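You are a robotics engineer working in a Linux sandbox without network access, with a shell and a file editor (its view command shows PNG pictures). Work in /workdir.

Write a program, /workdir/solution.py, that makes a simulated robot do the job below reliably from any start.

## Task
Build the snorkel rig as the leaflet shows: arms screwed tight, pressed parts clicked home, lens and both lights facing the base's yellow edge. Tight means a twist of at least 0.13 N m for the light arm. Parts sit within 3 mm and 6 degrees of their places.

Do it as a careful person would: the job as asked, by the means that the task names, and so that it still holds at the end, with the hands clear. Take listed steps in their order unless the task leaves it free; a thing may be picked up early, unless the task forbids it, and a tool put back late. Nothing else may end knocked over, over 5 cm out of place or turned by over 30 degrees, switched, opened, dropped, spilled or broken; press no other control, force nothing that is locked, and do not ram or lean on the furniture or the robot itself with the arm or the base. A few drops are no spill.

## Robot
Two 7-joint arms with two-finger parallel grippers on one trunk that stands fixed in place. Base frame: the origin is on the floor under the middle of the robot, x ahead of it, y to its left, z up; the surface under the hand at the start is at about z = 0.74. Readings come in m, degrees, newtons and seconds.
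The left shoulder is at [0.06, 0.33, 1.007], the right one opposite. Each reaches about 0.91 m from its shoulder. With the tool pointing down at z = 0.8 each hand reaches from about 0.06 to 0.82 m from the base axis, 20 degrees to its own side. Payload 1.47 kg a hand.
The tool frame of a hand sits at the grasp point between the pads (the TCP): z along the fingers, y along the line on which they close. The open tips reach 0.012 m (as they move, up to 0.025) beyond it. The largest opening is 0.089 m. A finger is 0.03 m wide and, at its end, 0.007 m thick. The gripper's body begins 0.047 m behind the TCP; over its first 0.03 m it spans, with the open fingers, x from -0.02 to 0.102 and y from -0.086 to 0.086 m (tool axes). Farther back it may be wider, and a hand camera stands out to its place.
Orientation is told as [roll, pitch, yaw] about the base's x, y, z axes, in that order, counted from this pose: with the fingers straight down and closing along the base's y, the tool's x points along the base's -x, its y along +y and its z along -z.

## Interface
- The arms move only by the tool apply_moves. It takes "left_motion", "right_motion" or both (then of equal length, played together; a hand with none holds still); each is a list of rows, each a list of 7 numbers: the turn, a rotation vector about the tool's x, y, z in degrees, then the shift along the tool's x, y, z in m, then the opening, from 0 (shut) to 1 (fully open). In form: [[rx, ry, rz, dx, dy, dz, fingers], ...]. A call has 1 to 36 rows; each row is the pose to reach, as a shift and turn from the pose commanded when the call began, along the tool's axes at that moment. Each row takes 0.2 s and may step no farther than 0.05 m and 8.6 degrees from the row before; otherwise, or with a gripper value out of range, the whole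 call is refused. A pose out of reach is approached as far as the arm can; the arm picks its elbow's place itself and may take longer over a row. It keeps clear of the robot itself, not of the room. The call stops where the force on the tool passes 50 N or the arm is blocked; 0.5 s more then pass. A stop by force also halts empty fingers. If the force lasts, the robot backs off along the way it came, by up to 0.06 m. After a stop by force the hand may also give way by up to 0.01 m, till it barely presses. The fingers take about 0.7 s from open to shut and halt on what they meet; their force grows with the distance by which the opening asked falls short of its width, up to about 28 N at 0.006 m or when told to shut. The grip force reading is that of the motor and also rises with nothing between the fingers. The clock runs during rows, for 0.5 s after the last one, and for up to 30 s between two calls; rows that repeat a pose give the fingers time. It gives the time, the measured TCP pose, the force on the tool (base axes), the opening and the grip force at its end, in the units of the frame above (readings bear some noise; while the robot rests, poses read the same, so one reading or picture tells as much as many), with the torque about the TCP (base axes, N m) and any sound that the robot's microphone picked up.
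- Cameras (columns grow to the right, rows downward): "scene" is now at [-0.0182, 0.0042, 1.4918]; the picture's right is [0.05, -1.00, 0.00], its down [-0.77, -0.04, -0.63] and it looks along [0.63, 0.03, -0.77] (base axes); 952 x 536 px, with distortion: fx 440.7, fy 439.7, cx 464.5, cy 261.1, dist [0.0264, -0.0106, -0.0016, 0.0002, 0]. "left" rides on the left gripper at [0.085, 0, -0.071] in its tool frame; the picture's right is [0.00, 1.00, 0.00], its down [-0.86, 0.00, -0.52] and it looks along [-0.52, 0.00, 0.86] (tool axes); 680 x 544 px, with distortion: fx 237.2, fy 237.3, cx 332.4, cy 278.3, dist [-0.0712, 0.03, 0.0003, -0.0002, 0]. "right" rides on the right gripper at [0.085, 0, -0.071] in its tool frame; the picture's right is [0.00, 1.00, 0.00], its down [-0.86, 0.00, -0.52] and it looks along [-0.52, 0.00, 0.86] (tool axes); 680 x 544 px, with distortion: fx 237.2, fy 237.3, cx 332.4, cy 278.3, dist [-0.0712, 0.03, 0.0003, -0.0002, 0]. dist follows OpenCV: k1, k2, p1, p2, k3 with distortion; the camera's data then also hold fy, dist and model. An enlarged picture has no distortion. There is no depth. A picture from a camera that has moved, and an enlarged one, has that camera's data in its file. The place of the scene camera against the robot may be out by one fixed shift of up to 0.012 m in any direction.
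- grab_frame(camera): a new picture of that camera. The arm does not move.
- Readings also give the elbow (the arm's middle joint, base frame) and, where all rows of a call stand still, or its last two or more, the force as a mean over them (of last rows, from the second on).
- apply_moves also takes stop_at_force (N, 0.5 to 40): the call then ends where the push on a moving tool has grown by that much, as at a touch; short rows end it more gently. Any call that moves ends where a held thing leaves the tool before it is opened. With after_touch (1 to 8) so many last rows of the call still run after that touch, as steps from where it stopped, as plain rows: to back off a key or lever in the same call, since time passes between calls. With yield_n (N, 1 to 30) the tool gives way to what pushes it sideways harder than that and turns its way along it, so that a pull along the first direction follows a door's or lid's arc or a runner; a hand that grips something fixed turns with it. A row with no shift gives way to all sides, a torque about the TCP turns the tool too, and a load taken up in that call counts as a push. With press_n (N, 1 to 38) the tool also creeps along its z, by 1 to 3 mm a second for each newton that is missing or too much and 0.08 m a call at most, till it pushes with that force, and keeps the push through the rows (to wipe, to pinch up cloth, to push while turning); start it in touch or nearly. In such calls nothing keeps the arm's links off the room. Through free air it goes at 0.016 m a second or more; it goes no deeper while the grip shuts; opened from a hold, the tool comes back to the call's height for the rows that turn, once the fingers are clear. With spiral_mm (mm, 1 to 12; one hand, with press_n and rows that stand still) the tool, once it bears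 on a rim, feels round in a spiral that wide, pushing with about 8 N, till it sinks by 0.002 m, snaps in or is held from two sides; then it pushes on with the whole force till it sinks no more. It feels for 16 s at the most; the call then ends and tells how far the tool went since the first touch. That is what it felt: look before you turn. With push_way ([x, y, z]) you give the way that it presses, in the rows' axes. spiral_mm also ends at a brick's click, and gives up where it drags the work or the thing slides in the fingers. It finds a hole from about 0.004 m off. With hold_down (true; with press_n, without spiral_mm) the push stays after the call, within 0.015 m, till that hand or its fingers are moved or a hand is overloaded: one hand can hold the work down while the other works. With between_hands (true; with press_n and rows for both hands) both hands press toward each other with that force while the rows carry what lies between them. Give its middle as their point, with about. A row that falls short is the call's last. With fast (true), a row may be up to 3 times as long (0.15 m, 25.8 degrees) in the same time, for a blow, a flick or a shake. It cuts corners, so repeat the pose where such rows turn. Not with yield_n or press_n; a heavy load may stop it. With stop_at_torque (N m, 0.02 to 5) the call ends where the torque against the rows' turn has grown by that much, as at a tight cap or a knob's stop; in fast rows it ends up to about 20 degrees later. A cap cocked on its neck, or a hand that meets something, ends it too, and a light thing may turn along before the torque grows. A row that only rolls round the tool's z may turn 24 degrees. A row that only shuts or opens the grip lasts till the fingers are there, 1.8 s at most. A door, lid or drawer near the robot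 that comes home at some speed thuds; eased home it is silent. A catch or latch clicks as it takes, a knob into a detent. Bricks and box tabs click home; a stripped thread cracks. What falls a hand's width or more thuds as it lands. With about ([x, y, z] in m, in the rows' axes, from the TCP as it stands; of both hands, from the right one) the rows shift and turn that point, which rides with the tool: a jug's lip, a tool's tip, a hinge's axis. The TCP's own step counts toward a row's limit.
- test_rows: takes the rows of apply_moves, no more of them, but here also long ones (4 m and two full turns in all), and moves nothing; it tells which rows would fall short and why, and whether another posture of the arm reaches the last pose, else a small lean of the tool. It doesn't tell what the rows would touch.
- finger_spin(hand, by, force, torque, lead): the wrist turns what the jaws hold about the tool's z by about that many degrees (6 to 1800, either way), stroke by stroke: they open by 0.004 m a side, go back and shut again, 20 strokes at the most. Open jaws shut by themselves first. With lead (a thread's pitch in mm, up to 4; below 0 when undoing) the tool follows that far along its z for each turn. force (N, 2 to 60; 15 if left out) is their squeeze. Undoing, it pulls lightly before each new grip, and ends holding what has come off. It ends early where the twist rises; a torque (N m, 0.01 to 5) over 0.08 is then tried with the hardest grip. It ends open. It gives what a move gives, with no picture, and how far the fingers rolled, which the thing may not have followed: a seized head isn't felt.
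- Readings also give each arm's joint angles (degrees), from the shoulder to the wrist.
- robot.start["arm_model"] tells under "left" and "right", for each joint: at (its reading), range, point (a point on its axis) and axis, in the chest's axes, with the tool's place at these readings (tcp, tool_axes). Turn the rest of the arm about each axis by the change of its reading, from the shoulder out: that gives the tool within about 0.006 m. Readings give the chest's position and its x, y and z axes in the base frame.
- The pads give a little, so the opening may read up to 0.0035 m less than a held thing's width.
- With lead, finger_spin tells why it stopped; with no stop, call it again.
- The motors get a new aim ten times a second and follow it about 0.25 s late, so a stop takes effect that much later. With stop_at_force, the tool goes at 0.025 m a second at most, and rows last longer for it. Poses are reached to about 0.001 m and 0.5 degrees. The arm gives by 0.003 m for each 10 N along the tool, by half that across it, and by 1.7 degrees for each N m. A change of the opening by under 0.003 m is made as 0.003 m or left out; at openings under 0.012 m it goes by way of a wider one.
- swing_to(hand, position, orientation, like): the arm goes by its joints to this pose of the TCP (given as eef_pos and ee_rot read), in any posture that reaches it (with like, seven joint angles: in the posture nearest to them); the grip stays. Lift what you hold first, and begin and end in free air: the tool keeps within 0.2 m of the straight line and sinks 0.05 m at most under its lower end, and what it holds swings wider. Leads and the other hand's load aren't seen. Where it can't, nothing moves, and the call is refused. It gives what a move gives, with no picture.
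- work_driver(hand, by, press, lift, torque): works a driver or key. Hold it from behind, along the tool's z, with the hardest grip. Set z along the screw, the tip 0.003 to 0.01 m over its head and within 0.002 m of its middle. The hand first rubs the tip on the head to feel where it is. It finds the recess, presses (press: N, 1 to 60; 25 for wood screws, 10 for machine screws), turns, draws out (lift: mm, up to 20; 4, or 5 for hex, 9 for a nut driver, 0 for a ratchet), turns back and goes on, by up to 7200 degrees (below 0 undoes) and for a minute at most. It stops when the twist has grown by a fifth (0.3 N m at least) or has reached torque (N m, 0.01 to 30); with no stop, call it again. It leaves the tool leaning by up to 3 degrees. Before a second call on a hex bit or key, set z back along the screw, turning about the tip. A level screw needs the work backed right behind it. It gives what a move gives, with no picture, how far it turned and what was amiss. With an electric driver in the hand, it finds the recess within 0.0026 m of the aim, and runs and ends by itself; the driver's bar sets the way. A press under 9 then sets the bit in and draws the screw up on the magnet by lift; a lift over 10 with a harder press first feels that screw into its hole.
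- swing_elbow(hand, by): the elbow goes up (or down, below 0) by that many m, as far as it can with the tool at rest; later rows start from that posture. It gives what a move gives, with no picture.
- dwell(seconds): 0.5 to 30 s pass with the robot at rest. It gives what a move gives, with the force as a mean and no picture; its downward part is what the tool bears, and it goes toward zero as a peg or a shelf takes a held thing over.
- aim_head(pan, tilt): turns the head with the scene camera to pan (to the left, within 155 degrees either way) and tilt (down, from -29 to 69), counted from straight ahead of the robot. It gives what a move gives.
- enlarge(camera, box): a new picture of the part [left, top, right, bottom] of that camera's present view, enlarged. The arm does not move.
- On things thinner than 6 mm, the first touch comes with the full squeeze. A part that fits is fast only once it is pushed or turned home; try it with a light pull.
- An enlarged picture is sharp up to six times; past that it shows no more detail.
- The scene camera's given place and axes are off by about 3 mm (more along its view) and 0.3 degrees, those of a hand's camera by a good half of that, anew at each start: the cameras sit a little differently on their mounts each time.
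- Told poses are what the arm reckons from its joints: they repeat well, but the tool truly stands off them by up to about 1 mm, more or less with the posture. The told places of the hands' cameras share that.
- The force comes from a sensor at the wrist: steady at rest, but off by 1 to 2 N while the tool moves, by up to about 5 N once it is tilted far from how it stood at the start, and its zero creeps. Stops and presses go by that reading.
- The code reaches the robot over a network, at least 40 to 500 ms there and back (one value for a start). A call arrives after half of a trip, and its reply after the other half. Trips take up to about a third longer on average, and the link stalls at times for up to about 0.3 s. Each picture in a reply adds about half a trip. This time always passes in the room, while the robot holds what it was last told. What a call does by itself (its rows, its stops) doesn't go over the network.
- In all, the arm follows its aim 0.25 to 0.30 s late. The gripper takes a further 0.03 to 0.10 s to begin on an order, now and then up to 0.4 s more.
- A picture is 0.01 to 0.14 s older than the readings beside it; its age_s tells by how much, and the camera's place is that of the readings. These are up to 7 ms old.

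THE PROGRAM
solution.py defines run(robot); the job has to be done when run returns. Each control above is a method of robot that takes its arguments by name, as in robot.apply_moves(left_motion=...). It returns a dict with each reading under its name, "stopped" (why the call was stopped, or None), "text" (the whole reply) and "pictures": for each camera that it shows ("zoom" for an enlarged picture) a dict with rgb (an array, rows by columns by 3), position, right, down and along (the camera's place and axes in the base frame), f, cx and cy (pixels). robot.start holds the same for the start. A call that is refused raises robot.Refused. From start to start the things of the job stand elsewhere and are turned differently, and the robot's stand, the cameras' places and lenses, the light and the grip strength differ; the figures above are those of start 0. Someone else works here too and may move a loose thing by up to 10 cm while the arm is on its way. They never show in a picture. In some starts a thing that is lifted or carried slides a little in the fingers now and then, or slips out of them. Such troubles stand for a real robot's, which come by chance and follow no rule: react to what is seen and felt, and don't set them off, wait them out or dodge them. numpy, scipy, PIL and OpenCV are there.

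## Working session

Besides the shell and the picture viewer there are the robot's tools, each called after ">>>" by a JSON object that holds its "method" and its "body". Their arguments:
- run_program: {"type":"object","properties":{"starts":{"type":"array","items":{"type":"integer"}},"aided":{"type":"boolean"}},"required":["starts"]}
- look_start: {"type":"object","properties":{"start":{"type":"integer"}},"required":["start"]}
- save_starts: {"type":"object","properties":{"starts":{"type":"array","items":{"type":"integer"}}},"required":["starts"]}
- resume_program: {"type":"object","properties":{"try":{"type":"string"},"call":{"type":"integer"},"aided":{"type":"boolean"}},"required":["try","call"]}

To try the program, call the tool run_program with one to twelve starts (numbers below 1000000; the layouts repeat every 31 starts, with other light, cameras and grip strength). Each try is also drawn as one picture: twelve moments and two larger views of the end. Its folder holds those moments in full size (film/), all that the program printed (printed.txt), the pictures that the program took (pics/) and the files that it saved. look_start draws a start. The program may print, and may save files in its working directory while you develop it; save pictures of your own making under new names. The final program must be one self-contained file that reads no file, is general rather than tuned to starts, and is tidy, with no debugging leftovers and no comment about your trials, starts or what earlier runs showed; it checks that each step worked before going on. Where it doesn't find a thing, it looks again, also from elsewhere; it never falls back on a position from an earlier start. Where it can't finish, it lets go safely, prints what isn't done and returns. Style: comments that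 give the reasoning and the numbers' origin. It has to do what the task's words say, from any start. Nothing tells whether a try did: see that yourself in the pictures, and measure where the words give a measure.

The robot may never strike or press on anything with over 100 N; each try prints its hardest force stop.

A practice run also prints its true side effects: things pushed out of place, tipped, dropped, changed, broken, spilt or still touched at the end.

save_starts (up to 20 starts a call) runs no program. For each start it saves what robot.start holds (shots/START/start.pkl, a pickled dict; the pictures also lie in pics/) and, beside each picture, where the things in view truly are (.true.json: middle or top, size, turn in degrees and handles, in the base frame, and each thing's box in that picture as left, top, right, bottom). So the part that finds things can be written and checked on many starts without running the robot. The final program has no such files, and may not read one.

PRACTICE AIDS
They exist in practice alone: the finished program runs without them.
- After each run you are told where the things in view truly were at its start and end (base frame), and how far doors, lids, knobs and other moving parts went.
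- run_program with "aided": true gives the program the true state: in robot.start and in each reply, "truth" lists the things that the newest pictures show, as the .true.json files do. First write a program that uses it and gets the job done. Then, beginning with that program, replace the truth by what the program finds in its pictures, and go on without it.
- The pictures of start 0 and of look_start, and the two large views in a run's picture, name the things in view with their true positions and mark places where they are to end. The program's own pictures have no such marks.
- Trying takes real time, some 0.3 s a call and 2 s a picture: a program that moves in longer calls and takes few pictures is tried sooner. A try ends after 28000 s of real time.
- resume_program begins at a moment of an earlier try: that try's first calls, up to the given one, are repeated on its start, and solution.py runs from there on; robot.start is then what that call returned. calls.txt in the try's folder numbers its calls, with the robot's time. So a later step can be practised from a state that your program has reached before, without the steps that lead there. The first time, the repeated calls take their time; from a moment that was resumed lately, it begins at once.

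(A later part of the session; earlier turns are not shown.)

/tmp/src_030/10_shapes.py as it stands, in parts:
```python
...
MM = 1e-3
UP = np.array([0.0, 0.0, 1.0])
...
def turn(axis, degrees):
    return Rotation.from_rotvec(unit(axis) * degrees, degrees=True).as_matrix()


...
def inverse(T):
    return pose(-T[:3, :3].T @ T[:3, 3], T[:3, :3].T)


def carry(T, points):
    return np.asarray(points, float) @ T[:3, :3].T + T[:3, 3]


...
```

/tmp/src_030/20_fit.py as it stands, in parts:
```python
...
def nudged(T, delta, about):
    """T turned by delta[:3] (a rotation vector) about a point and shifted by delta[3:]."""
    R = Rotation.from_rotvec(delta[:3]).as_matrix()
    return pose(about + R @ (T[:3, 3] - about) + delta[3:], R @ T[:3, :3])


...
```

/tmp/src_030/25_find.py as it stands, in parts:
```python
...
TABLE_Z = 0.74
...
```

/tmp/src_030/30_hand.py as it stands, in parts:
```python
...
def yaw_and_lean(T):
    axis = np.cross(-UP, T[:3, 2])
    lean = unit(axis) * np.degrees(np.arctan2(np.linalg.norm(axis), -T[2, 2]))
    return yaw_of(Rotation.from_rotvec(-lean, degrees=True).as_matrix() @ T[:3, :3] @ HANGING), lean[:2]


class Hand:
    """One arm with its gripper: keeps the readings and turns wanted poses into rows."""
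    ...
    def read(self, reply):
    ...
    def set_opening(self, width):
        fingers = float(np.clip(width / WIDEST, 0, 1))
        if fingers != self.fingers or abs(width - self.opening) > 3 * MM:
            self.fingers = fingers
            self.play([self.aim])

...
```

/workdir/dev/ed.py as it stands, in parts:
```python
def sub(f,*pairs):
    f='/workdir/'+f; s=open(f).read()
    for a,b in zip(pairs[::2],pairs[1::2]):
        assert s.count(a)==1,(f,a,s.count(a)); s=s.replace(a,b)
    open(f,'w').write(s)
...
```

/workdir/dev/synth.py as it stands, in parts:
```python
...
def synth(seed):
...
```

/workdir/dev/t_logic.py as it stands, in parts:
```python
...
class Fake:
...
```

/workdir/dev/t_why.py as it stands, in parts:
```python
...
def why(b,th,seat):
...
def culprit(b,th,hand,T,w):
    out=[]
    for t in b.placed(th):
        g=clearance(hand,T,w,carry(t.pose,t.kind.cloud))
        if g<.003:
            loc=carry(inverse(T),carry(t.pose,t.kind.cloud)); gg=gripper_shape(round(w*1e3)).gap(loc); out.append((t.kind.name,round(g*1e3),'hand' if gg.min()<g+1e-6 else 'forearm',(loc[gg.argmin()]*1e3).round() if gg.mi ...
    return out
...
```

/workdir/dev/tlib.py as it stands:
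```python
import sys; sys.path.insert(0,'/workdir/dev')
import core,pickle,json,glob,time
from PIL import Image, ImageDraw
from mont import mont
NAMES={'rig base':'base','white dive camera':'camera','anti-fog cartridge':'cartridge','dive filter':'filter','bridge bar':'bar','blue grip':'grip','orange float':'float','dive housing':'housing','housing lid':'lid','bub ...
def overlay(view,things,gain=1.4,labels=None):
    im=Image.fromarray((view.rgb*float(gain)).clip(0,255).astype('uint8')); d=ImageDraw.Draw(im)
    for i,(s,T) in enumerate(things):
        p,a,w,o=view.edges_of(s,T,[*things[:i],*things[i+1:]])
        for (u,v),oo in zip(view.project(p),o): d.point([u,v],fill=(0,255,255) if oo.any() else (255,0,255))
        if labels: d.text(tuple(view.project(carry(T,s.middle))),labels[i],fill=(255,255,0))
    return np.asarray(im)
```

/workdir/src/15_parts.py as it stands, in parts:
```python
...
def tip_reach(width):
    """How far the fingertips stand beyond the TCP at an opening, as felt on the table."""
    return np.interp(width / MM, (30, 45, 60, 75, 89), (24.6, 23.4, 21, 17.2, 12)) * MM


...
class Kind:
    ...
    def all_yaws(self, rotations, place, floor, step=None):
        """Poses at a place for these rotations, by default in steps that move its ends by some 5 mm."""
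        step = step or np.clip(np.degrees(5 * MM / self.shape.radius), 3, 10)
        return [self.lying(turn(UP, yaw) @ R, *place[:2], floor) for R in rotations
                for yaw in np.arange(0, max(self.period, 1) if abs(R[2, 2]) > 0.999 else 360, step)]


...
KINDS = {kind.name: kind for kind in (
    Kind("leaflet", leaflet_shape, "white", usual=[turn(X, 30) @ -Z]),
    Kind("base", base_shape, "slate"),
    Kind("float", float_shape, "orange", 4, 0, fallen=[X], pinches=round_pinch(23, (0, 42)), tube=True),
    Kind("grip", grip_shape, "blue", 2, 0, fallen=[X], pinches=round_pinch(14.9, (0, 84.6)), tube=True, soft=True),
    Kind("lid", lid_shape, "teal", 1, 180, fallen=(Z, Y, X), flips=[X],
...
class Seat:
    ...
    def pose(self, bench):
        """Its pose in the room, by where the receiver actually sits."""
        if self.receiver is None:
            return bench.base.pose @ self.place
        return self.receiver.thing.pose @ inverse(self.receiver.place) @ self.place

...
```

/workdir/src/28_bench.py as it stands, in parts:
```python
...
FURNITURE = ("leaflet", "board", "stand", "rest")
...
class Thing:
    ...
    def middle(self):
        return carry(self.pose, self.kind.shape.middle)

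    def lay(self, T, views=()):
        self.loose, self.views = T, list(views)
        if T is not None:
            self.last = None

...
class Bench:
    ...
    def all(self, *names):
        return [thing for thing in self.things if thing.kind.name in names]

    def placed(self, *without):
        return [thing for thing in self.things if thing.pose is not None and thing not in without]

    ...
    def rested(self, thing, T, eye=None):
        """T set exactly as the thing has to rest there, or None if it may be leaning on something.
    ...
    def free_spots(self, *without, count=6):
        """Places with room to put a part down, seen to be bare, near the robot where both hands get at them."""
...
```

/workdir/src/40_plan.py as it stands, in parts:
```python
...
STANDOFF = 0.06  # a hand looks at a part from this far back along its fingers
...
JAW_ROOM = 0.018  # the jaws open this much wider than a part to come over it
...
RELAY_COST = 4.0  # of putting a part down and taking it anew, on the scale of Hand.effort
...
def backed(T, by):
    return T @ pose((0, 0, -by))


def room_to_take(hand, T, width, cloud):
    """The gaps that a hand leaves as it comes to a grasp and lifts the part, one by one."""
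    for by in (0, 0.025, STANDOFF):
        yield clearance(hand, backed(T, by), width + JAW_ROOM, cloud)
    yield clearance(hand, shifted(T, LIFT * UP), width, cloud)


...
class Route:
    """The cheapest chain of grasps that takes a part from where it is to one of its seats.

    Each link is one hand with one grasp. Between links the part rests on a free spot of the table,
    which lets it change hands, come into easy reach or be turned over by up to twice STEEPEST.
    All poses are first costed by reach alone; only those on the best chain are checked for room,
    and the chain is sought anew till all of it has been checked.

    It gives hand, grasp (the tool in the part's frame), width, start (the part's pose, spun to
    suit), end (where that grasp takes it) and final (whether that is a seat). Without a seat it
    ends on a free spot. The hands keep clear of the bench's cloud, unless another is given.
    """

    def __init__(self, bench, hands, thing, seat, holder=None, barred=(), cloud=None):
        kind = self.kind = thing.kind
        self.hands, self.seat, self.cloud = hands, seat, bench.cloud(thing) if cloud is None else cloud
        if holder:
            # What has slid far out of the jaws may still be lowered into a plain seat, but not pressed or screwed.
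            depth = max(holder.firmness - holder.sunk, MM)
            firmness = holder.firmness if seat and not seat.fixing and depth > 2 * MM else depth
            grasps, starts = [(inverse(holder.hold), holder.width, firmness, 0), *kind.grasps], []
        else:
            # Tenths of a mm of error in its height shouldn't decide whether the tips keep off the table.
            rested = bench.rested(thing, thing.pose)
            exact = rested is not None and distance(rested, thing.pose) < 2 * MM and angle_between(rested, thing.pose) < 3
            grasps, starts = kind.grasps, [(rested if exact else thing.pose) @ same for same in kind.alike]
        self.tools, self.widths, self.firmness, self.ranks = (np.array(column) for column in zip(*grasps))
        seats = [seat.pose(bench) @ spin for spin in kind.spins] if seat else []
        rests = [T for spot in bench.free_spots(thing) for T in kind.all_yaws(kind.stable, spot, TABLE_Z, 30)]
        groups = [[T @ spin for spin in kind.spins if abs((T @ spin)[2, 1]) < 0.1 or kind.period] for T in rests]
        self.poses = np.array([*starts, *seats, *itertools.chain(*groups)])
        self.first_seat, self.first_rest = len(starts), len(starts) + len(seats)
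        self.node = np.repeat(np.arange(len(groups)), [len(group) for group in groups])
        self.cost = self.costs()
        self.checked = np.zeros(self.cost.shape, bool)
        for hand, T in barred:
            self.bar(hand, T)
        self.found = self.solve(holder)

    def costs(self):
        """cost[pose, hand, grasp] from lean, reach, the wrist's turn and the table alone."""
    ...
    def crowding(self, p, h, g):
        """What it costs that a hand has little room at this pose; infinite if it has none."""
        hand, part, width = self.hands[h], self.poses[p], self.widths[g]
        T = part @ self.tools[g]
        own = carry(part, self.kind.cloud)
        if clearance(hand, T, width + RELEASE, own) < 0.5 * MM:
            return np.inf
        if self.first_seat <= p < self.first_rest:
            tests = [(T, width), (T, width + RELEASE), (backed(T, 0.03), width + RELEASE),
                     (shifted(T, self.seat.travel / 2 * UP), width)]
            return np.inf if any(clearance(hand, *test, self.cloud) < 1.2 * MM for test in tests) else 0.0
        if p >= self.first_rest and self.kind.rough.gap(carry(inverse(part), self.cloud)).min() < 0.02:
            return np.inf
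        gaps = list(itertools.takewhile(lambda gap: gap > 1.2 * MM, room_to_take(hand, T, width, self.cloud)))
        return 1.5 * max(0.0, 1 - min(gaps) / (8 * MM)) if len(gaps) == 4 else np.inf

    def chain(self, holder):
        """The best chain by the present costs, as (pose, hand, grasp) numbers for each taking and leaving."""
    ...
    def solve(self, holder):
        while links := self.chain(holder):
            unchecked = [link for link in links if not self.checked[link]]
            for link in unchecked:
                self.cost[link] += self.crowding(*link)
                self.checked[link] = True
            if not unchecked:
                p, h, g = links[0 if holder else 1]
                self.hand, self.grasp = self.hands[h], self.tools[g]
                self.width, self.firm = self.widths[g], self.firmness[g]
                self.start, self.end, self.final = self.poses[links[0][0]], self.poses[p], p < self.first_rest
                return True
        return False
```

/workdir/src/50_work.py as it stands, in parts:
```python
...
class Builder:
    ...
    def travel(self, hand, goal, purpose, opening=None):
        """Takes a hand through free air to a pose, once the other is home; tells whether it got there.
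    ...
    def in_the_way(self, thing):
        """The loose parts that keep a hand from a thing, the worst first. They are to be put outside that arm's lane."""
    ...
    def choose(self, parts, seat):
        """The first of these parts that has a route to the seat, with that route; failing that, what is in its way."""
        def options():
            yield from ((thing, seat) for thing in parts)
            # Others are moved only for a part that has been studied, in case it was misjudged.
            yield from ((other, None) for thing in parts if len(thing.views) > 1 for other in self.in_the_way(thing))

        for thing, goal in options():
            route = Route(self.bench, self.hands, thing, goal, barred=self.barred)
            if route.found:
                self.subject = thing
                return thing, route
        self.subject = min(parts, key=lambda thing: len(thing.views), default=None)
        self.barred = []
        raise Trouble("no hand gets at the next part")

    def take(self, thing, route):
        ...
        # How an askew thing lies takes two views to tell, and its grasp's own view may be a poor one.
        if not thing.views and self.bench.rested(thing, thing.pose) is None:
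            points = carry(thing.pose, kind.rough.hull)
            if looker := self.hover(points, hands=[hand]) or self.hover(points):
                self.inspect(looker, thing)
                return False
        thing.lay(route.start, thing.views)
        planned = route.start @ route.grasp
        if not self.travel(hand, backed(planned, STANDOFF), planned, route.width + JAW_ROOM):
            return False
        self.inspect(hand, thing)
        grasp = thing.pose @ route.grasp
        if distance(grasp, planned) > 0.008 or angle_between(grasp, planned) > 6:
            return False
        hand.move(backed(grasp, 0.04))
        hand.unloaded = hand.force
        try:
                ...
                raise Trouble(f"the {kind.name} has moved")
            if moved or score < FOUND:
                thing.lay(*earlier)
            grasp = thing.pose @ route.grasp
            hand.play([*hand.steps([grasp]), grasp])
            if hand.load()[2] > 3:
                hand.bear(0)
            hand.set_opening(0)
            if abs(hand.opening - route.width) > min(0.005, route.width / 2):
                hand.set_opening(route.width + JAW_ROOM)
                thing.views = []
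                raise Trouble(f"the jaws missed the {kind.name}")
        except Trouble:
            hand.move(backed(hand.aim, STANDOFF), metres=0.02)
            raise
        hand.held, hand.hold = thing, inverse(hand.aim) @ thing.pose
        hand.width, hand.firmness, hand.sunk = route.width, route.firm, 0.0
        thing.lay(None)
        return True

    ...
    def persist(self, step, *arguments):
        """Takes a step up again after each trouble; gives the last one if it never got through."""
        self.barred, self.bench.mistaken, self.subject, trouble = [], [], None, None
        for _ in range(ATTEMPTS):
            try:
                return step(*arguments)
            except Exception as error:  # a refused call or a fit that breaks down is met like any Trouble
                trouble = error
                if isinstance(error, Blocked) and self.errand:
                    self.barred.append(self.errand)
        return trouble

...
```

```bash
cd /workdir; cat dev/t_why.py; cat dev/cases.py; cat src/30_hand.py | sed -n 1,130p
```

```text
# why no route: t_why.py RUN CASE KIND SEATINDEX
exec(open('/workdir/dev/cases.py').read())
import collections
class Fake:
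    def __init__(s,d): s.start=d
r=Fake(pickle.load(open('shots/0/start.pkl','rb'))); hands=[Hand(r,'left'),Hand(r,'right')]
_ch=Route.chain
def ch(s,*a): s.links=_ch(s,*a); return s.links
Route.chain=ch
def setup(run,n,si):
    c=load_case(glob.glob(f'runs/{run}/cases/{n:03d}_*')[0]); b=c['bench']; seats=leaflet_seats()
    for s in seats:
        for t in b.things:
            if t.seat is not None and t.kind is s.kind and distance(t.seat,s.place)<.01: s.thing=t
    seat=seats[si]
    if 'index' in c and c['tag'].startswith('in_'): b.things[c['index']].lay(c['T'])
    return c,b,seat
def show(R):
    return ' '.join(f"{hands[h].name[0]}{lean_of(R.poses[p]@R.tools[g]@pose(rotation=HANGING)):.0f}({R.cost[p,h,g]:.1f})"+(f'd{1e3*R.firmness[g]:.0f}w{R.widths[g]*1e3:.0f}' if i%2==0 else '|') for i,(p,h,g) in enumerate(R.links)) if R.found else 'NONE'
def why(b,th,seat):
    t0=time.time(); R=Route(b,hands,th,seat); print(th.kind.name,(th.pose[:3,3]*1e3).round(1),f'{time.time()-t0:.1f}s',show(R))
    c0=R.costs()[:R.first_seat]; print(' finite by reach',np.isfinite(c0).sum((0,2)))
    rows=[]
    for p,h,g in zip(*np.nonzero(np.isfinite(c0))):
        hand,part,w=hands[h],R.poses[p],R.widths[g]; T=part@R.tools[g]
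        own=clearance(hand,T,w+RELEASE,carry(part,R.kind.cloud))
        gaps=[clearance(hand,T2,o,R.cloud) for T2,o in [(backed(T,by),w+JAW_ROOM) for by in (0,.025,STANDOFF)]+[(shifted(T,LIFT*UP),w)]]
        y,l=yaw_and_lean(T); rows.append((min(own+.7e-3,*gaps),h,round(w*1e3),round(R.firmness[g]*1e3),round(y),l.round(),round(own*1e3,1),(np.array(gaps)*1e3).round(1),c0[p,h,g].round(1)))
    for row in sorted(rows,key=lambda r:-r[0])[:12]: print('  ',*row[1:])
    return R
if __name__=='__main__':
    c,b,seat=setup(sys.argv[1],int(sys.argv[2]),int(sys.argv[3]))
    for th in b.all(seat.kind.name):
        if th.loose is not None: R=why(b,th,seat)
def culprit(b,th,hand,T,w):
    out=[]
    for t in b.placed(th):
        g=clearance(hand,T,w,carry(t.pose,t.kind.cloud))
        if g<.003:
            loc=carry(inverse(T),carry(t.pose,t.kind.cloud)); gg=gripper_shape(round(w*1e3)).gap(loc); out.append((t.kind.name,round(g*1e3),'hand' if gg.min()<g+1e-6 else 'forearm',(loc[gg.argmin()]*1e3).round() if gg.min()<g+1e-6 else ''))
    return out
if __name__=='__main__':
    print({t.kind.name:(t.middle*1e3).round().tolist() for t in b.placed() if t.seat is None})
    c0=R.costs()[:R.first_seat]; seen=set()
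    for p,h,g in zip(*np.nonzero(np.isfinite(c0))):
        T=R.poses[p]@R.tools[g]; y,l=yaw_and_lean(T); key=(h,round(y),*l.round(),round(R.widths[g]*1e3))
        if key not in seen: seen.add(key); print(key,culprit(b,th if th.loose is not None else [t for t in b.all(seat.kind.name) if t.loose is not None][-1],hands[h],T,R.widths[g]+JAW_ROOM))
exec(open('/workdir/dev/tlib.py').read()); exec(core.source('40'))
np.set_printoptions(suppress=True,linewidth=200,precision=2)
def load_view(d,hand=None):
    P=d['pose']; v=View(dict(rgb=cv2.imdecode(d['png'],1),position=P[:3,3],right=P[:3,0],down=P[:3,1],along=P[:3,2],f=d['f'],cx=d['c'][0],cy=d['c'][1]))
    if hand: v.blockers=[(finger_shape(round(hand['opening']/MM)),hand['aim'])]
    return v
def load_case(f):
    c=pickle.load(open(f,'rb')); c['views']=[load_view(v,c['hand']) for v in c['views']]; b=Bench(); b.rim=c['rim']
    for t,(n,l,s) in zip(b.things,c['things']): t.loose,t.seat=l,s
    c['bench']=b; return c
def truth_of(c,name,near):
    ts=[t for t in c['truth'] if NAMES.get(t['name'])==name]
    t=min(ts,key=lambda t:np.linalg.norm(np.array(t['centre'])-near)) if ts else None
    return t if t and np.linalg.norm(np.array(t['centre'])-near)<.03 else None
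# ----------------------------------------------------------------------------------------------
# The hands
# ----------------------------------------------------------------------------------------------

HANGING = np.diag([-1.0, 1.0, -1.0])  # the tool's axes at roll = pitch = yaw = 0
WIDEST = 0.089
MOST_ROWS = 36
HOME_JOINTS = np.array([-140.0, 55, 145, 127, -30, 100, 35])  # elbow up and out, each joint well inside its range
UPPER_ARM = Shape(lambda s: s.rod(95, (-90, 300)), 30.0)  # from the shoulder, as wide as the head sees it
GIVE = np.array([0.15, 0.15, 0.3]) * MM  # for each newton, along the tool's axes, as the robot's description has it
THREAD_LEAD = 1.25  # mm a turn, as on the posts' 8 mm threads
# N m, call by call: well over the 0.13 asked for, and under the 0.22 at which pads of the usual
# strength slip. The thread's three turns take up the first call; the last two are for a weak grip.
TWISTS = (0.19, 0.19, 0.17, 0.15)


class Trouble(Exception):
    """A move didn't do what it should; the table is looked over and the step is taken up again."""


class Blocked(Trouble):
    """The arm didn't get to a pose; that pose is no good for another try."""


def tool_axes(yaw, lean=(0.0, 0.0)):
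    """The tool turned by yaw about the vertical, then leaned by a level rotation vector (degrees)."""
    return Rotation.from_rotvec([*lean, 0], degrees=True).as_matrix() @ turn(UP, yaw) @ HANGING


def yaw_and_lean(T):
    axis = np.cross(-UP, T[:3, 2])
    lean = unit(axis) * np.degrees(np.arctan2(np.linalg.norm(axis), -T[2, 2]))
    return yaw_of(Rotation.from_rotvec(-lean, degrees=True).as_matrix() @ T[:3, :3] @ HANGING), lean[:2]


class Hand:
    """One arm with its gripper: keeps the readings and turns wanted poses into rows."""

    def __init__(self, robot, name):
        self.robot, self.name = robot, name
        self.side = 1 if name == "left" else -1
        self.shoulder = np.array([0.06, 0.33 * self.side, 1.007])
        self.clicked = False
        self.read(robot.start)
        # The commanded pose. The arm follows it more closely than the readings' noise of 0.3 mm.
        self.aim = self.pose
        self.unloaded = self.force
        self.fingers = 1.0
        self.held = self.hold = None  # the thing in the jaws, and its pose in the tool's frame
        self.width = self.firmness = self.sunk = None  # of that grasp, and how far the thing has slid out of it
        # Out to its own side, where neither the hand nor the arm hides the table from the head.
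        self.home = pose((0.32, 0.53 * self.side, 1.1), tool_axes(180 + 40 * self.side))
        self.camera = HandCamera(self)

    def read(self, reply):
        def value(key):
            return np.array(reply[f"{self.name}_{key}"], float)
        axes = Rotation.from_euler("xyz", value("ee_rot"), degrees=True).as_matrix() @ HANGING
        self.pose = pose(value("eef_pos"), axes)
        self.force, self.opening, self.joints = value("wrist_force"), float(value("opening")), value("joint angles")
        self.elbow = value("elbow")
        self.clicked |= bool(re.search("snap|click", str(reply.get("heard"))))
        return reply

    def upper_arm(self):
        return UPPER_ARM, pose(self.shoulder, resting(self.shoulder - self.elbow).T)

    def wrist(self, tcp, along, forearm=None):
        """Where the forearm ends: 0.247 m up the tool and 0.076 m aside, by robot.start["arm_model"].

        Aside is toward the side that the forearm comes from, which for a stretched arm is the shoulder's.
        """
        axle = tcp - 0.247 * along
        inward = self.shoulder - axle if forearm is None else forearm
        return axle + 0.076 * unit(inward - along * (inward * along).sum(-1, keepdims=True))

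    def wrists(self, T):
        """The places where the wrist may be for a tool pose, since the arm picks its elbow's place itself:
        raised, and swung to either side. The links of 0.298 and 0.351 m tell how steep the forearm is.

        On both arms the wrist's motor stands out 45 mm farther to the right, so each place is given twice.
        """
        straight = self.wrist(T[:3, 3], T[:3, 2])
        span, inward = np.linalg.norm(self.shoulder - straight), unit(self.shoulder - straight)
        steep = np.arccos(min(1.0, (span ** 2 + 0.351 ** 2 - 0.298 ** 2) / (2 * span * 0.351))) + np.radians(13)
        aside, swing = unit(np.cross(inward, UP)), np.radians([[-40], [0], [40]])
        raised = np.cos(swing) * np.cross(aside, inward) + np.sin(swing) * aside
        forearms = np.vstack([inward, np.cos(steep) * inward + np.sin(steep) * raised])
        places = self.wrist(T[:3, 3], T[:3, 2], forearms)
        return np.vstack([places, places + 0.045 * unit(np.cross(forearms, T[:3, 2]))])

    def effort(self, T, slack=0.0, rolls=True):
        """How awkward tool poses are for this arm: about 0 at ease, 1 near a limit, infinite beyond.

        Upper arm and forearm make 0.648 m; the last joint ends with the camera toward the forearm.
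        """
        tcp, along, camera = T[..., :3, 3], T[..., :3, 2], T[..., :3, 0]
        arm = self.wrist(tcp, along) - self.shoulder
        stretch, arm = np.linalg.norm(arm, axis=-1), unit(arm)
        bend = (arm * along).sum(-1)
        roll = np.degrees(np.arccos(np.clip((unit(arm - along * bend[..., None]) * camera).sum(-1), -1, 1))) * rolls
        beyond = (stretch > 0.644 + slack) | (stretch < 0.17 - slack) | (roll > 150)
        return np.where(beyond, np.inf, np.maximum(0, (stretch - 0.54) / 0.09) ** 2 + (roll / 150) ** 4 + 0.1 * roll / 150)

    def bearing(self, position):
        return np.degrees(np.arctan2(position[1] - self.shoulder[1], position[0] - self.shoulder[0]))

    def roll(self, T):
        """The wrist's turn for a pose, 0 with the camera straight away from the shoulder.

        The last joint ends at 175 degrees either way, so no move may take this through 180.
        """
        return wrapped(yaw_and_lean(T)[0] - self.bearing(T[:3, 3]) - 180)

    def present_roll(self):
        roll = self.roll(self.aim)
        return roll - 360 * np.round((roll - self.side * self.joints[6]) / 360)

    def steps(self, poses, metres=0.048, degrees=8.0):
        """Poses a row apart along straight lines from the present aim through these poses."""
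        here, roll, out = self.aim, self.present_roll(), []
        for there in poses:
            lean, next_lean = yaw_and_lean(here)[1], yaw_and_lean(there)[1]
            next_roll = self.roll(there)
            if abs(wrapped(next_roll - roll)) < 25 and abs(roll + wrapped(next_roll - roll)) < 205:
                next_roll = roll + wrapped(next_roll - roll)
            yaw = roll + self.bearing(here[:3, 3]) + 180
            spin = next_roll + self.bearing(there[:3, 3]) + 180 - yaw
            swing = abs(spin) + np.linalg.norm(next_lean - lean)
            n = int(np.ceil(max(distance(here, there) / metres, swing / degrees, 1)))
```

```bash
cd /workdir; export OMP_NUM_THREADS=1; cat > dev/t_syn.py <<'EOF'
# why a synthetic layout fails: t_syn.py SEED KIND
exec(open('/workdir/dev/t_logic.py').read().split("if __name__")[0])
src=open('/workdir/dev/t_why.py').read().split("if __name__")
exec(src[0].replace("exec(open('/workdir/dev/cases.py').read())","").replace('class Fake','class Fake2').replace('r=Fake(','r=Fake2(')); exec('def culprit'+src[1].split('def culprit')[1])
b=synth(int(sys.argv[1]))
print({f'{t.kind.name}{i}':(t.middle[:2]*1e3).round().astype(int).tolist() for i,t in enumerate(b.placed())})
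for th in b.all(sys.argv[2]):
    R=why(b,th,None)
    if not R.found:
        c0=R.costs()[:R.first_seat]; seen=set()
        for p,h,g in zip(*np.nonzero(np.isfinite(c0))):
            T=R.poses[p]@R.tools[g]; y,l=yaw_and_lean(T); key=(h,round(y),*l.round(),round(R.widths[g]*1e3))
            if key not in seen: seen.add(key); print(key,culprit(b,th,hands[h],T,R.widths[g]+JAW_ROOM))
EOF
python3 dev/t_syn.py 3 arm 2>&1 | cut -c1-400 | head -40; python3 dev/t_syn.py 9 light 2>&1 | cut -c1-400| head -40; python3 dev/t_syn.py 63 light 2>&1 | cut -c1-400| head -40; tail -n +13 /tmp/syn_a.txt /tmp/syn_b.txt
```

```text
{'base0': [620, 55], 'leaflet1': [911, -87], 'float2': [483, 151], 'float3': [581, -270], 'float4': [824, 276], 'float5': [344, 269], 'grip6': [597, 457], 'grip7': [657, 191], 'lid8': [306, -380], 'cartridge9': [590, -448], 'level10': [621, -524], 'light11': [739, 418], 'light12': [412, 60], 'filter13': [713, -278], 'board14': [541, 303], 'stand15': [707, -275], 'rest16': [676, -88], 'arm17': [623
arm [623.5 319.4 752. ] 0.2s l0(0.2)d42w16 l0(0.2)|
 finite by reach [2556  122]
   0 16 8 119 [-26. -15.] 4.9 [30. 30. 30. 30.] 1.5
   0 16 12 119 [-26. -15.] 4.9 [30. 30. 30. 30.] 1.2
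   0 16 16 119 [-26. -15.] 4.9 [30. 30. 30. 30.] 1.0
   0 16 22 119 [-26. -15.] 4.9 [30. 30. 30. 30.] 0.9
   0 16 30 119 [-26. -15.] 4.9 [30. 30. 30. 30.] 0.8
   0 16 6 119 [-35. -19.] 4.9 [30. 30. 30. 30.] 2.4
   0 16 8 119 [-35. -19.] 4.9 [30. 30. 30. 30.] 1.9
   0 16 12 119 [-35. -19.] 4.9 [30. 30. 30. 30.] 1.6
   0 16 30 119 [-35. -19.] 4.9 [25. 30. 30. 30.] 1.2
   0 16 8 119 [-44. -24.] 4.9 [ 9.4 24.6 30.  30. ] 2.3
   0 16 12 119 [-44. -24.] 4.9 [ 9.1 22.7 30.  30. ] 2.1
   0 16 16 119 [-44. -24.] 4.9 [ 9.1 19.8 30.  30. ] 1.9
arm [604.6 250.4 752. ] 0.2s l0(0.2)d42w16 l0(0.2)|
 finite by reach [2610  492]
   0 16 6 134 [22. 21.] 4.9 [30. 30. 30. 30.] 3.2
   0 16 8 134 [22. 21.] 4.9 [30. 30. 30. 30.] 2.6
   0 16 12 134 [22. 21.] 4.9 [30. 30. 30. 30.] 2.3
   0 16 16 134 [22. 21.] 4.9 [25.6 30.  30.  30. ] 2.1
   0 16 22 134 [22. 21.] 4.9 [19.6 30.  30.  30. ] 1.9
   0 16 30 134 [22. 21.] 4.9 [11.6 30.  30.  30. ] 1.7
   0 16 6 -46 [22. 21.] 4.9 [30. 30. 30. 30.] 4.1
   0 16 8 -46 [22. 21.] 4.9 [30. 30. 30. 30.] 3.6
   0 16 12 -46 [22. 21.] 4.9 [30. 30. 30. 30.] 3.3
   0 16 16 -46 [22. 21.] 4.9 [30. 30. 30. 30.] 3.0
   0 16 22 -46 [22. 21.] 4.9 [30. 30. 30. 30.] 2.8
   0 16 30 -46 [22. 21.] 4.9 [25.5 30.  30.  30. ] 2.6
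{'base0': [395, 52], 'leaflet1': [856, 83], 'float2': [818, -324], 'float3': [440, -305], 'float4': [696, -223], 'float5': [559, -160], 'grip6': [497, 22], 'grip7': [582, 123], 'lid8': [702, -446], 'cartridge9': [685, -302], 'level10': [756, -372], 'light11': [708, 433], 'light12': [808, 345], 'filter13': [604, -288], 'board14': [440, 294], 'stand15': [596, -283], 'rest16': [667, -43], 'arm17': [5
light [725.8 420.2 751.4] 0.5s l10(0.5)d22w62 l10(0.4)|
 finite by reach [64  0]
   0 62 6 -35 [-23. -33.] 4.5 [ 6.5 25.6 30.  30. ] 4.2
   0 62 6 -35 [-17. -25.] 4.5 [19.6 30.  30.  30. ] 3.9
   0 62 12 -35 [-17. -25.] 4.5 [14.4 30.  30.  30. ] 3.2
   0 62 16 -35 [-17. -25.] 4.5 [10.5 30.  30.  30. ] 3.0
   0 62 6 -35 [-11. -16.] 4.5 [22.5 30.  30.  30. ] 3.8
   0 62 8 -35 [-11. -16.] 4.5 [19.7 30.  30.  30. ] 3.3
   0 62 12 -35 [-11. -16.] 4.5 [16.9 30.  30.  30. ] 3.0
   0 62 16 -35 [-11. -16.] 4.5 [12.6 30.  30.  30. ] 2.8
   0 62 6 -35 [-6. -8.] 4.5 [24.8 30.  30.  30. ] 3.7
   0 62 8 -35 [-6. -8.] 4.5 [21.9 30.  30.  30. ] 3.2
   0 62 12 -35 [-6. -8.] 4.5 [18.9 30.  30.  30. ] 3.0
   0 62 16 -35 [-6. -8.] 4.5 [14.5 30.  30.  30. ] 2.8
light [807.8 322.7 751.4] 0.3s NONE
 finite by reach [2 0]
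   0 45 6 179 [ 10. -20.] 4.0 [-13.9  -7.8  -3.5  -7.7] 3.0
   0 45 6 180 [ 10. -10.] 4.3 [-17.3 -13.3  -4.8 -11.2] 3.5
(np.int64(0), 180, np.float64(10.0), np.float64(-10.0), 45) [('leaflet', -17, 'hand', array([  2.,  37., -63.]))]
(np.int64(0), 179, np.float64(10.0), np.float64(-20.0), 45) [('leaflet', -14, 'hand', array([ 12.,  35., -58.]))]
{'base0': [485, 36], 'leaflet1': [967, -88], 'float2': [735, 178], 'float3': [918, 411], 'float4': [556, -402], 'float5': [733, -226], 'grip6': [812, 412], 'grip7': [555, 127], 'lid8': [727, -522], 'cartridge9': [421, -517], 'level10': [527, -617], 'light11': [392, 356], 'light12': [890, 337], 'filter13': [748, -353], 'board14': [589, 360], 'stand15': [748, -354], 'rest16': [646, 107], 'arm17': [6
light [407.3 361.3 759.2] 0.7s l25(0.7)d22w62 l10(0.4)|
 finite by reach [51 76]
   0 32 6 127 [ 43. -26.] 4.6 [16.5 30.  30.  30. ] 3.2
   1 32 6 -53 [ 43. -26.] 4.6 [16.5 30.  30.  30. ] 4.7
   1 32 6 127 [ 43. -26.] 4.6 [16.5 30.  30.  30. ] 3.8
   0 32 8 127 [ 43. -26.] 4.6 [14.5 30.  30.  30. ] 2.7
   0 32 12 127 [ 43. -26.] 4.6 [12.6 28.7 30.  30. ] 2.4
   0 32 16 127 [ 43. -26.] 4.6 [ 9.7 25.8 30.  30. ] 2.2
   1 32 6 -65 [ 14. -43.] 4.6 [13.5 30.  30.  30. ] 3.2
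   1 32 8 -65 [ 14. -43.] 4.6 [11.4 28.9 30.  30. ] 2.7
   1 32 12 -65 [ 14. -43.] 4.6 [ 9.3 26.8 30.  30. ] 2.5
   1 32 6 -61 [ 24. -38.] 4.6 [14.9 30.  30.  30. ] 3.0
   1 32 8 -61 [ 24. -38.] 4.6 [12.8 30.  30.  30. ] 2.5
   1 32 12 -61 [ 24. -38.] 4.6 [10.7 28.3 30.  30. ] 2.3
light [879.8 356.4 751.4] 0.3s NONE
 finite by reach [0 0]
==> /tmp/syn_a.txt <==
12 36s FAIL(stage) Trouble('no hand gets at the next part') float[968,362] y-131 l0 FAIL(fill) Trouble('no hand gets at the next part') float[968,362] y-131 l0
13 24s light
14 26s light
15 68s light light

==> /tmp/syn_b.txt <==
72 29s light light
73 22s arm
74 51s bar light light light
75 76s MOVE light[718,249] light light
```

```bash
cd /workdir; export OMP_NUM_THREADS=1; cat > dev/t_yaw.py <<'EOF'
# over the real places: the share of yaws at which a part can't be picked (alone on the table)
exec(open('/workdir/dev/t_logic.py').read().split("if __name__")[0])
r=Fake(); hands=[Hand(r,'left'),Hand(r,'right')]
import collections
far=collections.defaultdict(list); tot=0
for i,(rim,L) in enumerate(POOL):
    for n,l in L:
        if l is None or n in FURNITURE or n=='base': continue
        k=KINDS[n]; m=carry(l,k.shape.middle); d=min(np.hypot(*(m-h.shoulder)[:2]) for h in hands); far[n].append(round(d*1e3))
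        if d<.68 or not k.period or n in('bar','filter'): continue
        bad=0; N=12
        for yaw in np.arange(N)*180/N:
            b=Bench(); b.rim=rim; t=b.all(n)[0]; t.lay(pose(m,turn(UP,yaw))@pose(-m)@l)
            T=b.rested(t,t.pose); t.lay(t.pose if T is None else T)
            bad+=not Route(b,hands,t,None).found
        if bad: print(i,n,(m*1e3).round(),round(d*1e3),bad,'/',N,flush=True); tot+=bad/N
print('per layout',tot/len(POOL),len(POOL))
for n,v in far.items(): print(n,sorted(v)[::-1][:10])
EOF
time python3 dev/t_yaw.py
```

```text
2 light [868. 369. 755.] 809 2 / 12
10 light [774. 289. 761.] 716 1 / 12
13 lid [ 790. -371.  753.] 731 1 / 12
17 housing [ 853. -315.  761.] 793 4 / 12
per layout 0.022988505747126436 29
float [887, 856, 849, 842, 828, 803, 801, 796, 795, 787]
grip [802, 762, 751, 724, 703, 699, 688, 686, 663, 644]
lid [731, 694, 670, 664, 660, 645, 632, 596, 594, 582]
cartridge [628, 605, 597, 546, 531, 523, 520, 513, 512, 508]
level [723, 705, 700, 691, 689, 682, 652, 631, 621, 617]
light [809, 767, 760, 732, 727, 722, 716, 716, 713, 706]
filter [687, 660, 626, 624, 615, 605, 598, 594, 586, 580]
arm [713, 709, 704, 701, 695, 692, 673, 669, 669, 664]
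bar [794, 790, 782, 754, 754, 743, 743, 737, 732, 731]
camera [713, 710, 710, 691, 678, 665, 658, 649, 623, 617]
housing [793, 715, 690, 668, 659, 638, 626, 616, 602, 585]
real	1m59.526s
user	1m22.171s
sys	0m2.448s
```

```bash
cd /workdir; cp -r src /tmp/src_030b; grep -n "^def turn" -A6 src/10_shapes.py; grep -n "^def nudged" -A8 src/*.py; cat > /tmp/e7.py <<'EOF'
exec(open('/workdir/dev/ed.py').read())
sub('src/40_plan.py',
'''    It gives hand, grasp (the tool in the part's frame), width, start (the part's pose, spun to
    suit), end (where that grasp takes it) and final (whether that is a seat). Without a seat it
    ends on a free spot. The hands keep clear of the bench's cloud, unless another is given.
    """

    def __init__(self, bench, hands, thing, seat, holder=None, barred=(), cloud=None):
        kind = self.kind = thing.kind
''',
'''    It gives hand, grasp (the tool in the part's frame), width, start (the part's pose, spun to
    suit), end (where that grasp takes it) and final (whether that is a seat). Without a seat it
    ends on a free spot. The hands keep clear of the bench's cloud, unless another is given.
    With skew, the jaws come down that many degrees off square, and turn the part as they shut.
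    """

    def __init__(self, bench, hands, thing, seat, holder=None, barred=(), cloud=None, skew=0):
        kind = self.kind = thing.kind
        self.skew, self.spread = skew, 0.026 * np.tan(np.radians(abs(skew)))  # the jaws have to be that much wider
''',
'''            grasps, starts = kind.grasps, [(rested if exact else thing.pose) @ same for same in kind.alike]
''',
'''            start = spun(rested if exact else thing.pose, kind.shape.middle, skew)
            grasps, starts = kind.grasps, [start @ same for same in kind.alike]
''',
'''        rests = [T for spot in bench.free_spots(thing) for T in kind.all_yaws(kind.stable, spot, TABLE_Z, 30)]
        groups = [[T @ spin for spin in kind.spins if abs((T @ spin)[2, 1]) < 0.1 or kind.period] for T in rests]
        self.poses = np.array([*starts, *seats, *itertools.chain(*groups)])
        self.first_seat, self.first_rest = len(starts), len(starts) + len(seats)
        self.node = np.repeat(np.arange(len(groups)), [len(group) for group in groups])
        self.cost = self.costs()
''',
'''        spots, now = bench.free_spots(thing), holder.aim @ holder.hold if holder else thing.pose
        rests = [T for spot in spots for T in kind.all_yaws(kind.stable, spot, TABLE_Z, 30)]
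        groups = [[T @ spin for spin in kind.spins if abs((T @ spin)[2, 1]) < 0.1 or kind.period] for T in rests]
        # Failing a stable way, a part is let down as it hangs, and left to topple.
        hanging = [[T] for spot in spots if not seat for T in kind.all_yaws([now[:3, :3]], spot, TABLE_Z + 4 * MM, 30)]
        groups += hanging
        self.poses = np.array([*starts, *seats, *itertools.chain(*groups)])
        self.first_seat, self.first_rest = len(starts), len(starts) + len(seats)
        self.node = np.repeat(np.arange(len(groups)), [len(group) for group in groups])
        self.cost = self.costs()
        self.cost[len(self.poses) - len(hanging):] += 2 * RELAY_COST
''',
'''        gaps = list(itertools.takewhile(lambda gap: gap > 1.2 * MM, room_to_take(hand, T, width, self.cloud)))
''',
'''        gaps = list(itertools.takewhile(lambda gap: gap > 1.2 * MM, room_to_take(hand, T, width + self.spread, self.cloud)))
''',
'''                self.hand, self.grasp = self.hands[h], self.tools[g]
                self.width, self.firm = self.widths[g], self.firmness[g]
                self.start, self.end, self.final = self.poses[links[0][0]], self.poses[p], p < self.first_rest
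''',
'''                self.hand, self.width, self.firm = self.hands[h], self.widths[g], self.firmness[g]
                self.end, self.final = self.poses[p], p < self.first_rest
                self.start = spun(self.poses[links[0][0]], self.kind.shape.middle, -self.skew)
                tips = carry(self.tools[g], tip_reach(self.width) * Z)
                self.twist = inverse(self.start) @ spun(self.start, tips, self.skew)
                self.grasp = self.twist @ self.tools[g]
''',
'''def room_to_take(''',
'''def spun(T, point, degrees):
    """T turned about the vertical through one of its own points."""
    return nudged(T, np.r_[np.radians(degrees) * UP, 0, 0, 0], carry(T, point))


def room_to_take(''')
sub('src/50_work.py',
'''        """The first of these parts that has a route to the seat, with that route; failing that, what is in its way."""
        def options():
            yield from ((thing, seat) for thing in parts)
            # Others are moved only for a part that has been studied, in case it was misjudged.
            yield from ((other, None) for thing in parts if len(thing.views) > 1 for other in self.in_the_way(thing))

        for thing, goal in options():
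            route = Route(self.bench, self.hands, thing, goal, barred=self.barred)
''',
'''        """The first of these parts that has a route to the seat, with that route.

        Failing that it is what lies in a part's way, or the part with any route to a free spot. A skew of
        20 degrees lets the hand lean more toward a far part, and so gains some 30 mm of reach.
        """
        def options():
            yield from ((thing, seat, 0) for thing in parts)
            studied = [thing for thing in parts if len(thing.views) > 1]  # any other may just be misjudged
            yield from ((other, None, 0) for thing in studied for other in self.in_the_way(thing))
            yield from itertools.product(studied, [None], (0, 20, -20))

        for thing, goal, skew in options():
            route = Route(self.bench, self.hands, thing, goal, barred=self.barred, skew=skew)
''',
'''        if not self.travel(hand, backed(planned, STANDOFF), planned, route.width + JAW_ROOM):''',
'''        opening = route.width + route.spread + JAW_ROOM
        if not self.travel(hand, backed(planned, STANDOFF), planned, opening):''',
'''            if abs(hand.opening - route.width) > min(0.005, route.width / 2):
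                hand.set_opening(route.width + JAW_ROOM)''',
'''            if abs(hand.opening - route.width - route.spread / 2) > min(0.005, route.width / 2) + route.spread / 2:
                hand.set_opening(opening)''',
'''        hand.held, hand.hold = thing, inverse(hand.aim) @ thing.pose
''','''        hand.held, hand.hold = thing, inverse(hand.aim) @ thing.pose @ route.twist
''',
'''        self.barred, self.bench.mistaken, self.subject, trouble = [], [], None, None
''','''        self.barred, self.subject, trouble = [], None, None
        self.bench.mistaken, self.bench.lane = [], np.zeros((0, 3))
''')
EOF
python3 /tmp/e7.py; sed -n 130,250p src/30_hand.py
```

```text
14:def turn(axis, degrees):
15-    return Rotation.from_rotvec(unit(axis) * degrees, degrees=True).as_matrix()
16-
17-
18-def pose(position=(0, 0, 0), rotation=None):
19-    T = np.eye(4)
20-    T[:3, 3] = position
src/20_fit.py:119:def nudged(T, delta, about):
src/20_fit.py-120-    """T turned by delta[:3] (a rotation vector) about a point and shifted by delta[3:]."""
src/20_fit.py-121-    R = Rotation.from_rotvec(delta[:3]).as_matrix()
src/20_fit.py-122-    return pose(about + R @ (T[:3, 3] - about) + delta[3:], R @ T[:3, :3])
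src/20_fit.py-123-
src/20_fit.py-124-
src/20_fit.py-125-def offset_from(T, prior, about):
src/20_fit.py-126-    """The delta with which nudged takes prior to T."""
src/20_fit.py-127-    step = T @ inverse(prior)
            n = int(np.ceil(max(distance(here, there) / metres, swing / degrees, 1)))
            out += [pose(here[:3, 3] + (there[:3, 3] - here[:3, 3]) * t, tool_axes(yaw + spin * t, lean + (next_lean - lean) * t))
                    for t in np.arange(1, n + 1) / n]
            here, roll = there, next_roll
        return out

    def rows(self, poses):
        """Rows for these poses. A turn is counted on past 180 degrees, so that it doesn't go back the long way."""
        rows, last = [], np.zeros(3)
        for move in (inverse(self.aim) @ T for T in poses):
            vector = Rotation.from_matrix(move[:3, :3]).as_rotvec(degrees=True)
            last = min(vector, vector - 360 * unit(vector), key=lambda v: np.linalg.norm(v - last))
            rows.append([*map(float, last), *map(float, move[:3, 3]), self.fingers])
        return rows

    def reaches(self, poses):
        """Whether the arm, from its present posture, could follow these poses to within 8 mm and 3 degrees."""
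        poses = poses[::-1][::-(-len(poses) // MOST_ROWS)][::-1]
        text = self.robot.test_rows(**{f"{self.name}_motion": self.rows(poses)})["text"]
        return all(float(metres) < 0.008 and float(degrees) < 3
                   for metres, degrees in re.findall(r"short by ([\d.]+) m and ([\d.]+) degrees", text))

    def play(self, poses, **options):
        """Plays poses as rows; gives why the arm stopped, or None. Jaws that close right up have lost their part."""
        stopped = None
        for i in range(0, len(poses), MOST_ROWS):
            chunk = poses[i:i + MOST_ROWS]
            reply = self.read(self.robot.apply_moves(**{f"{self.name}_motion": self.rows(chunk)}, **options))
            stopped = reply["stopped"] or next((note for note in reply if "leant on" in note), None)
            self.aim = self.pose if stopped else chunk[-1]
            if self.held and self.opening < 0.5 * self.width:
                thing, self.held = self.held, None
                hanging = self.pose @ self.hold
                thing.lose(thing.kind.lying(hanging[:3, :3], *carry(hanging, thing.kind.shape.middle)[:2], TABLE_Z))
                self.set_opening(self.width)  # shut, the jaws might take hold of the post that the part was on
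                raise Trouble(f"the {thing.kind.name} slipped out of the hand")
            if stopped:
                break
        return stopped

    def follow(self, poses):
        """Goes through free air by poses a row apart and comes to rest; tells whether it got there.

        An arm that falls short doesn't stop the call, so only the readings tell. One that meets
        something goes two rows back along its way.
        """
        way = [self.aim, *poses]
        for i in range(0, len(poses), MOST_ROWS - 1):
            stretch = poses[i:i + MOST_ROWS - 1]
            for attempt in itertools.count():
                if self.play([*stretch, stretch[-1]]):
                    reached = np.argmin([distance(T, self.aim) + 0.005 * angle_between(T, self.aim) for T in way])
                    self.play(self.steps([way[max(0, reached - 2)]]))
                    return False
                if distance(self.pose, self.aim) < 2 * MM and angle_between(self.pose, self.aim) < 1.5:
                    break
                self.aim = self.pose
                stretch = self.steps(stretch[-1:])
                if attempt == 2 or len(stretch) > 4:
                    return False
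        return True

    def move(self, *poses, metres=0.048):
        if not self.follow(self.steps(poses, metres)):
            raise Blocked(f"the {self.name} hand didn't get through")

    def feel(self, by, metres=0.002, force=4):
        """Shifts straight by a vector till the hand touches something; tells whether it did.

        A stop comes 0.25 s late, so at 2 mm a row a touch of 4 N peaks at some 12 N.
        """
        start, n = self.aim, max(1, int(np.ceil(np.linalg.norm(by) / metres)))
        stopped = self.play([shifted(start, by * t) for t in np.arange(1, n + 1) / n], stop_at_force=force)
        if stopped and "row's line" in stopped:
            self.aim = shifted(start, unit(by) * (unit(by) @ (self.pose - start)[:3, 3]))
        return bool(stopped)

    def grope(self, by, metres):
        """As feel, but a touch counts only if it comes again, since the force reading jitters on the move."""
        goal = self.aim[:3, 3] + by
        for attempt in range(4):
            before = self.aim
            if not self.feel(goal - before[:3, 3], 0.002 if attempt % 2 else metres):
                return False
            if attempt and distance(before, self.aim) < 1.2 * MM:
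                break
        return True

    def load(self):
        return self.force - self.unloaded

    def bear(self, push):
        """One step toward pushing straight down with this force.

        A plain push would also shove sideways by half as much, since the arm gives unevenly.
        """
        axes = self.aim[:3, :3]
        self.play([shifted(self.aim, axes @ (GIVE * ((self.load() - push * UP) @ axes)))] * 2)

    def set_opening(self, width):
        fingers = float(np.clip(width / WIDEST, 0, 1))
        if fingers != self.fingers or abs(width - self.opening) > 3 * MM:
            self.fingers = fingers
            self.play([self.aim])

    def swing_home(self):
        """Goes home by the joints, which also undoes a posture that has drifted toward their limits."""
        angles = Rotation.from_matrix(self.home[:3, :3] @ HANGING).as_euler("xyz", degrees=True)
        with contextlib.suppress(self.robot.Refused):
            self.read(self.robot.swing_to(hand=self.name, position=self.home[:3, 3].tolist(),
                                          orientation=angles.tolist(), like=HOME_JOINTS.tolist()))
            self.aim = self.pose
        if distance(self.aim, self.home) > 0.02:
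            self.move(self.home)

    def spin(self, degrees, twist):
        """Turns what the jaws hold on its thread by up to so many degrees; gives whether it came tight, and how far it went."""
        reply = self.read(self.robot.finger_spin(hand=self.name, by=degrees, lead=np.copysign(THREAD_LEAD, degrees),
                                                 torque=twist))
        self.aim = self.pose
        return "torque" in str(reply["stopped"]), reply.get("fingers rolled", 0)
```

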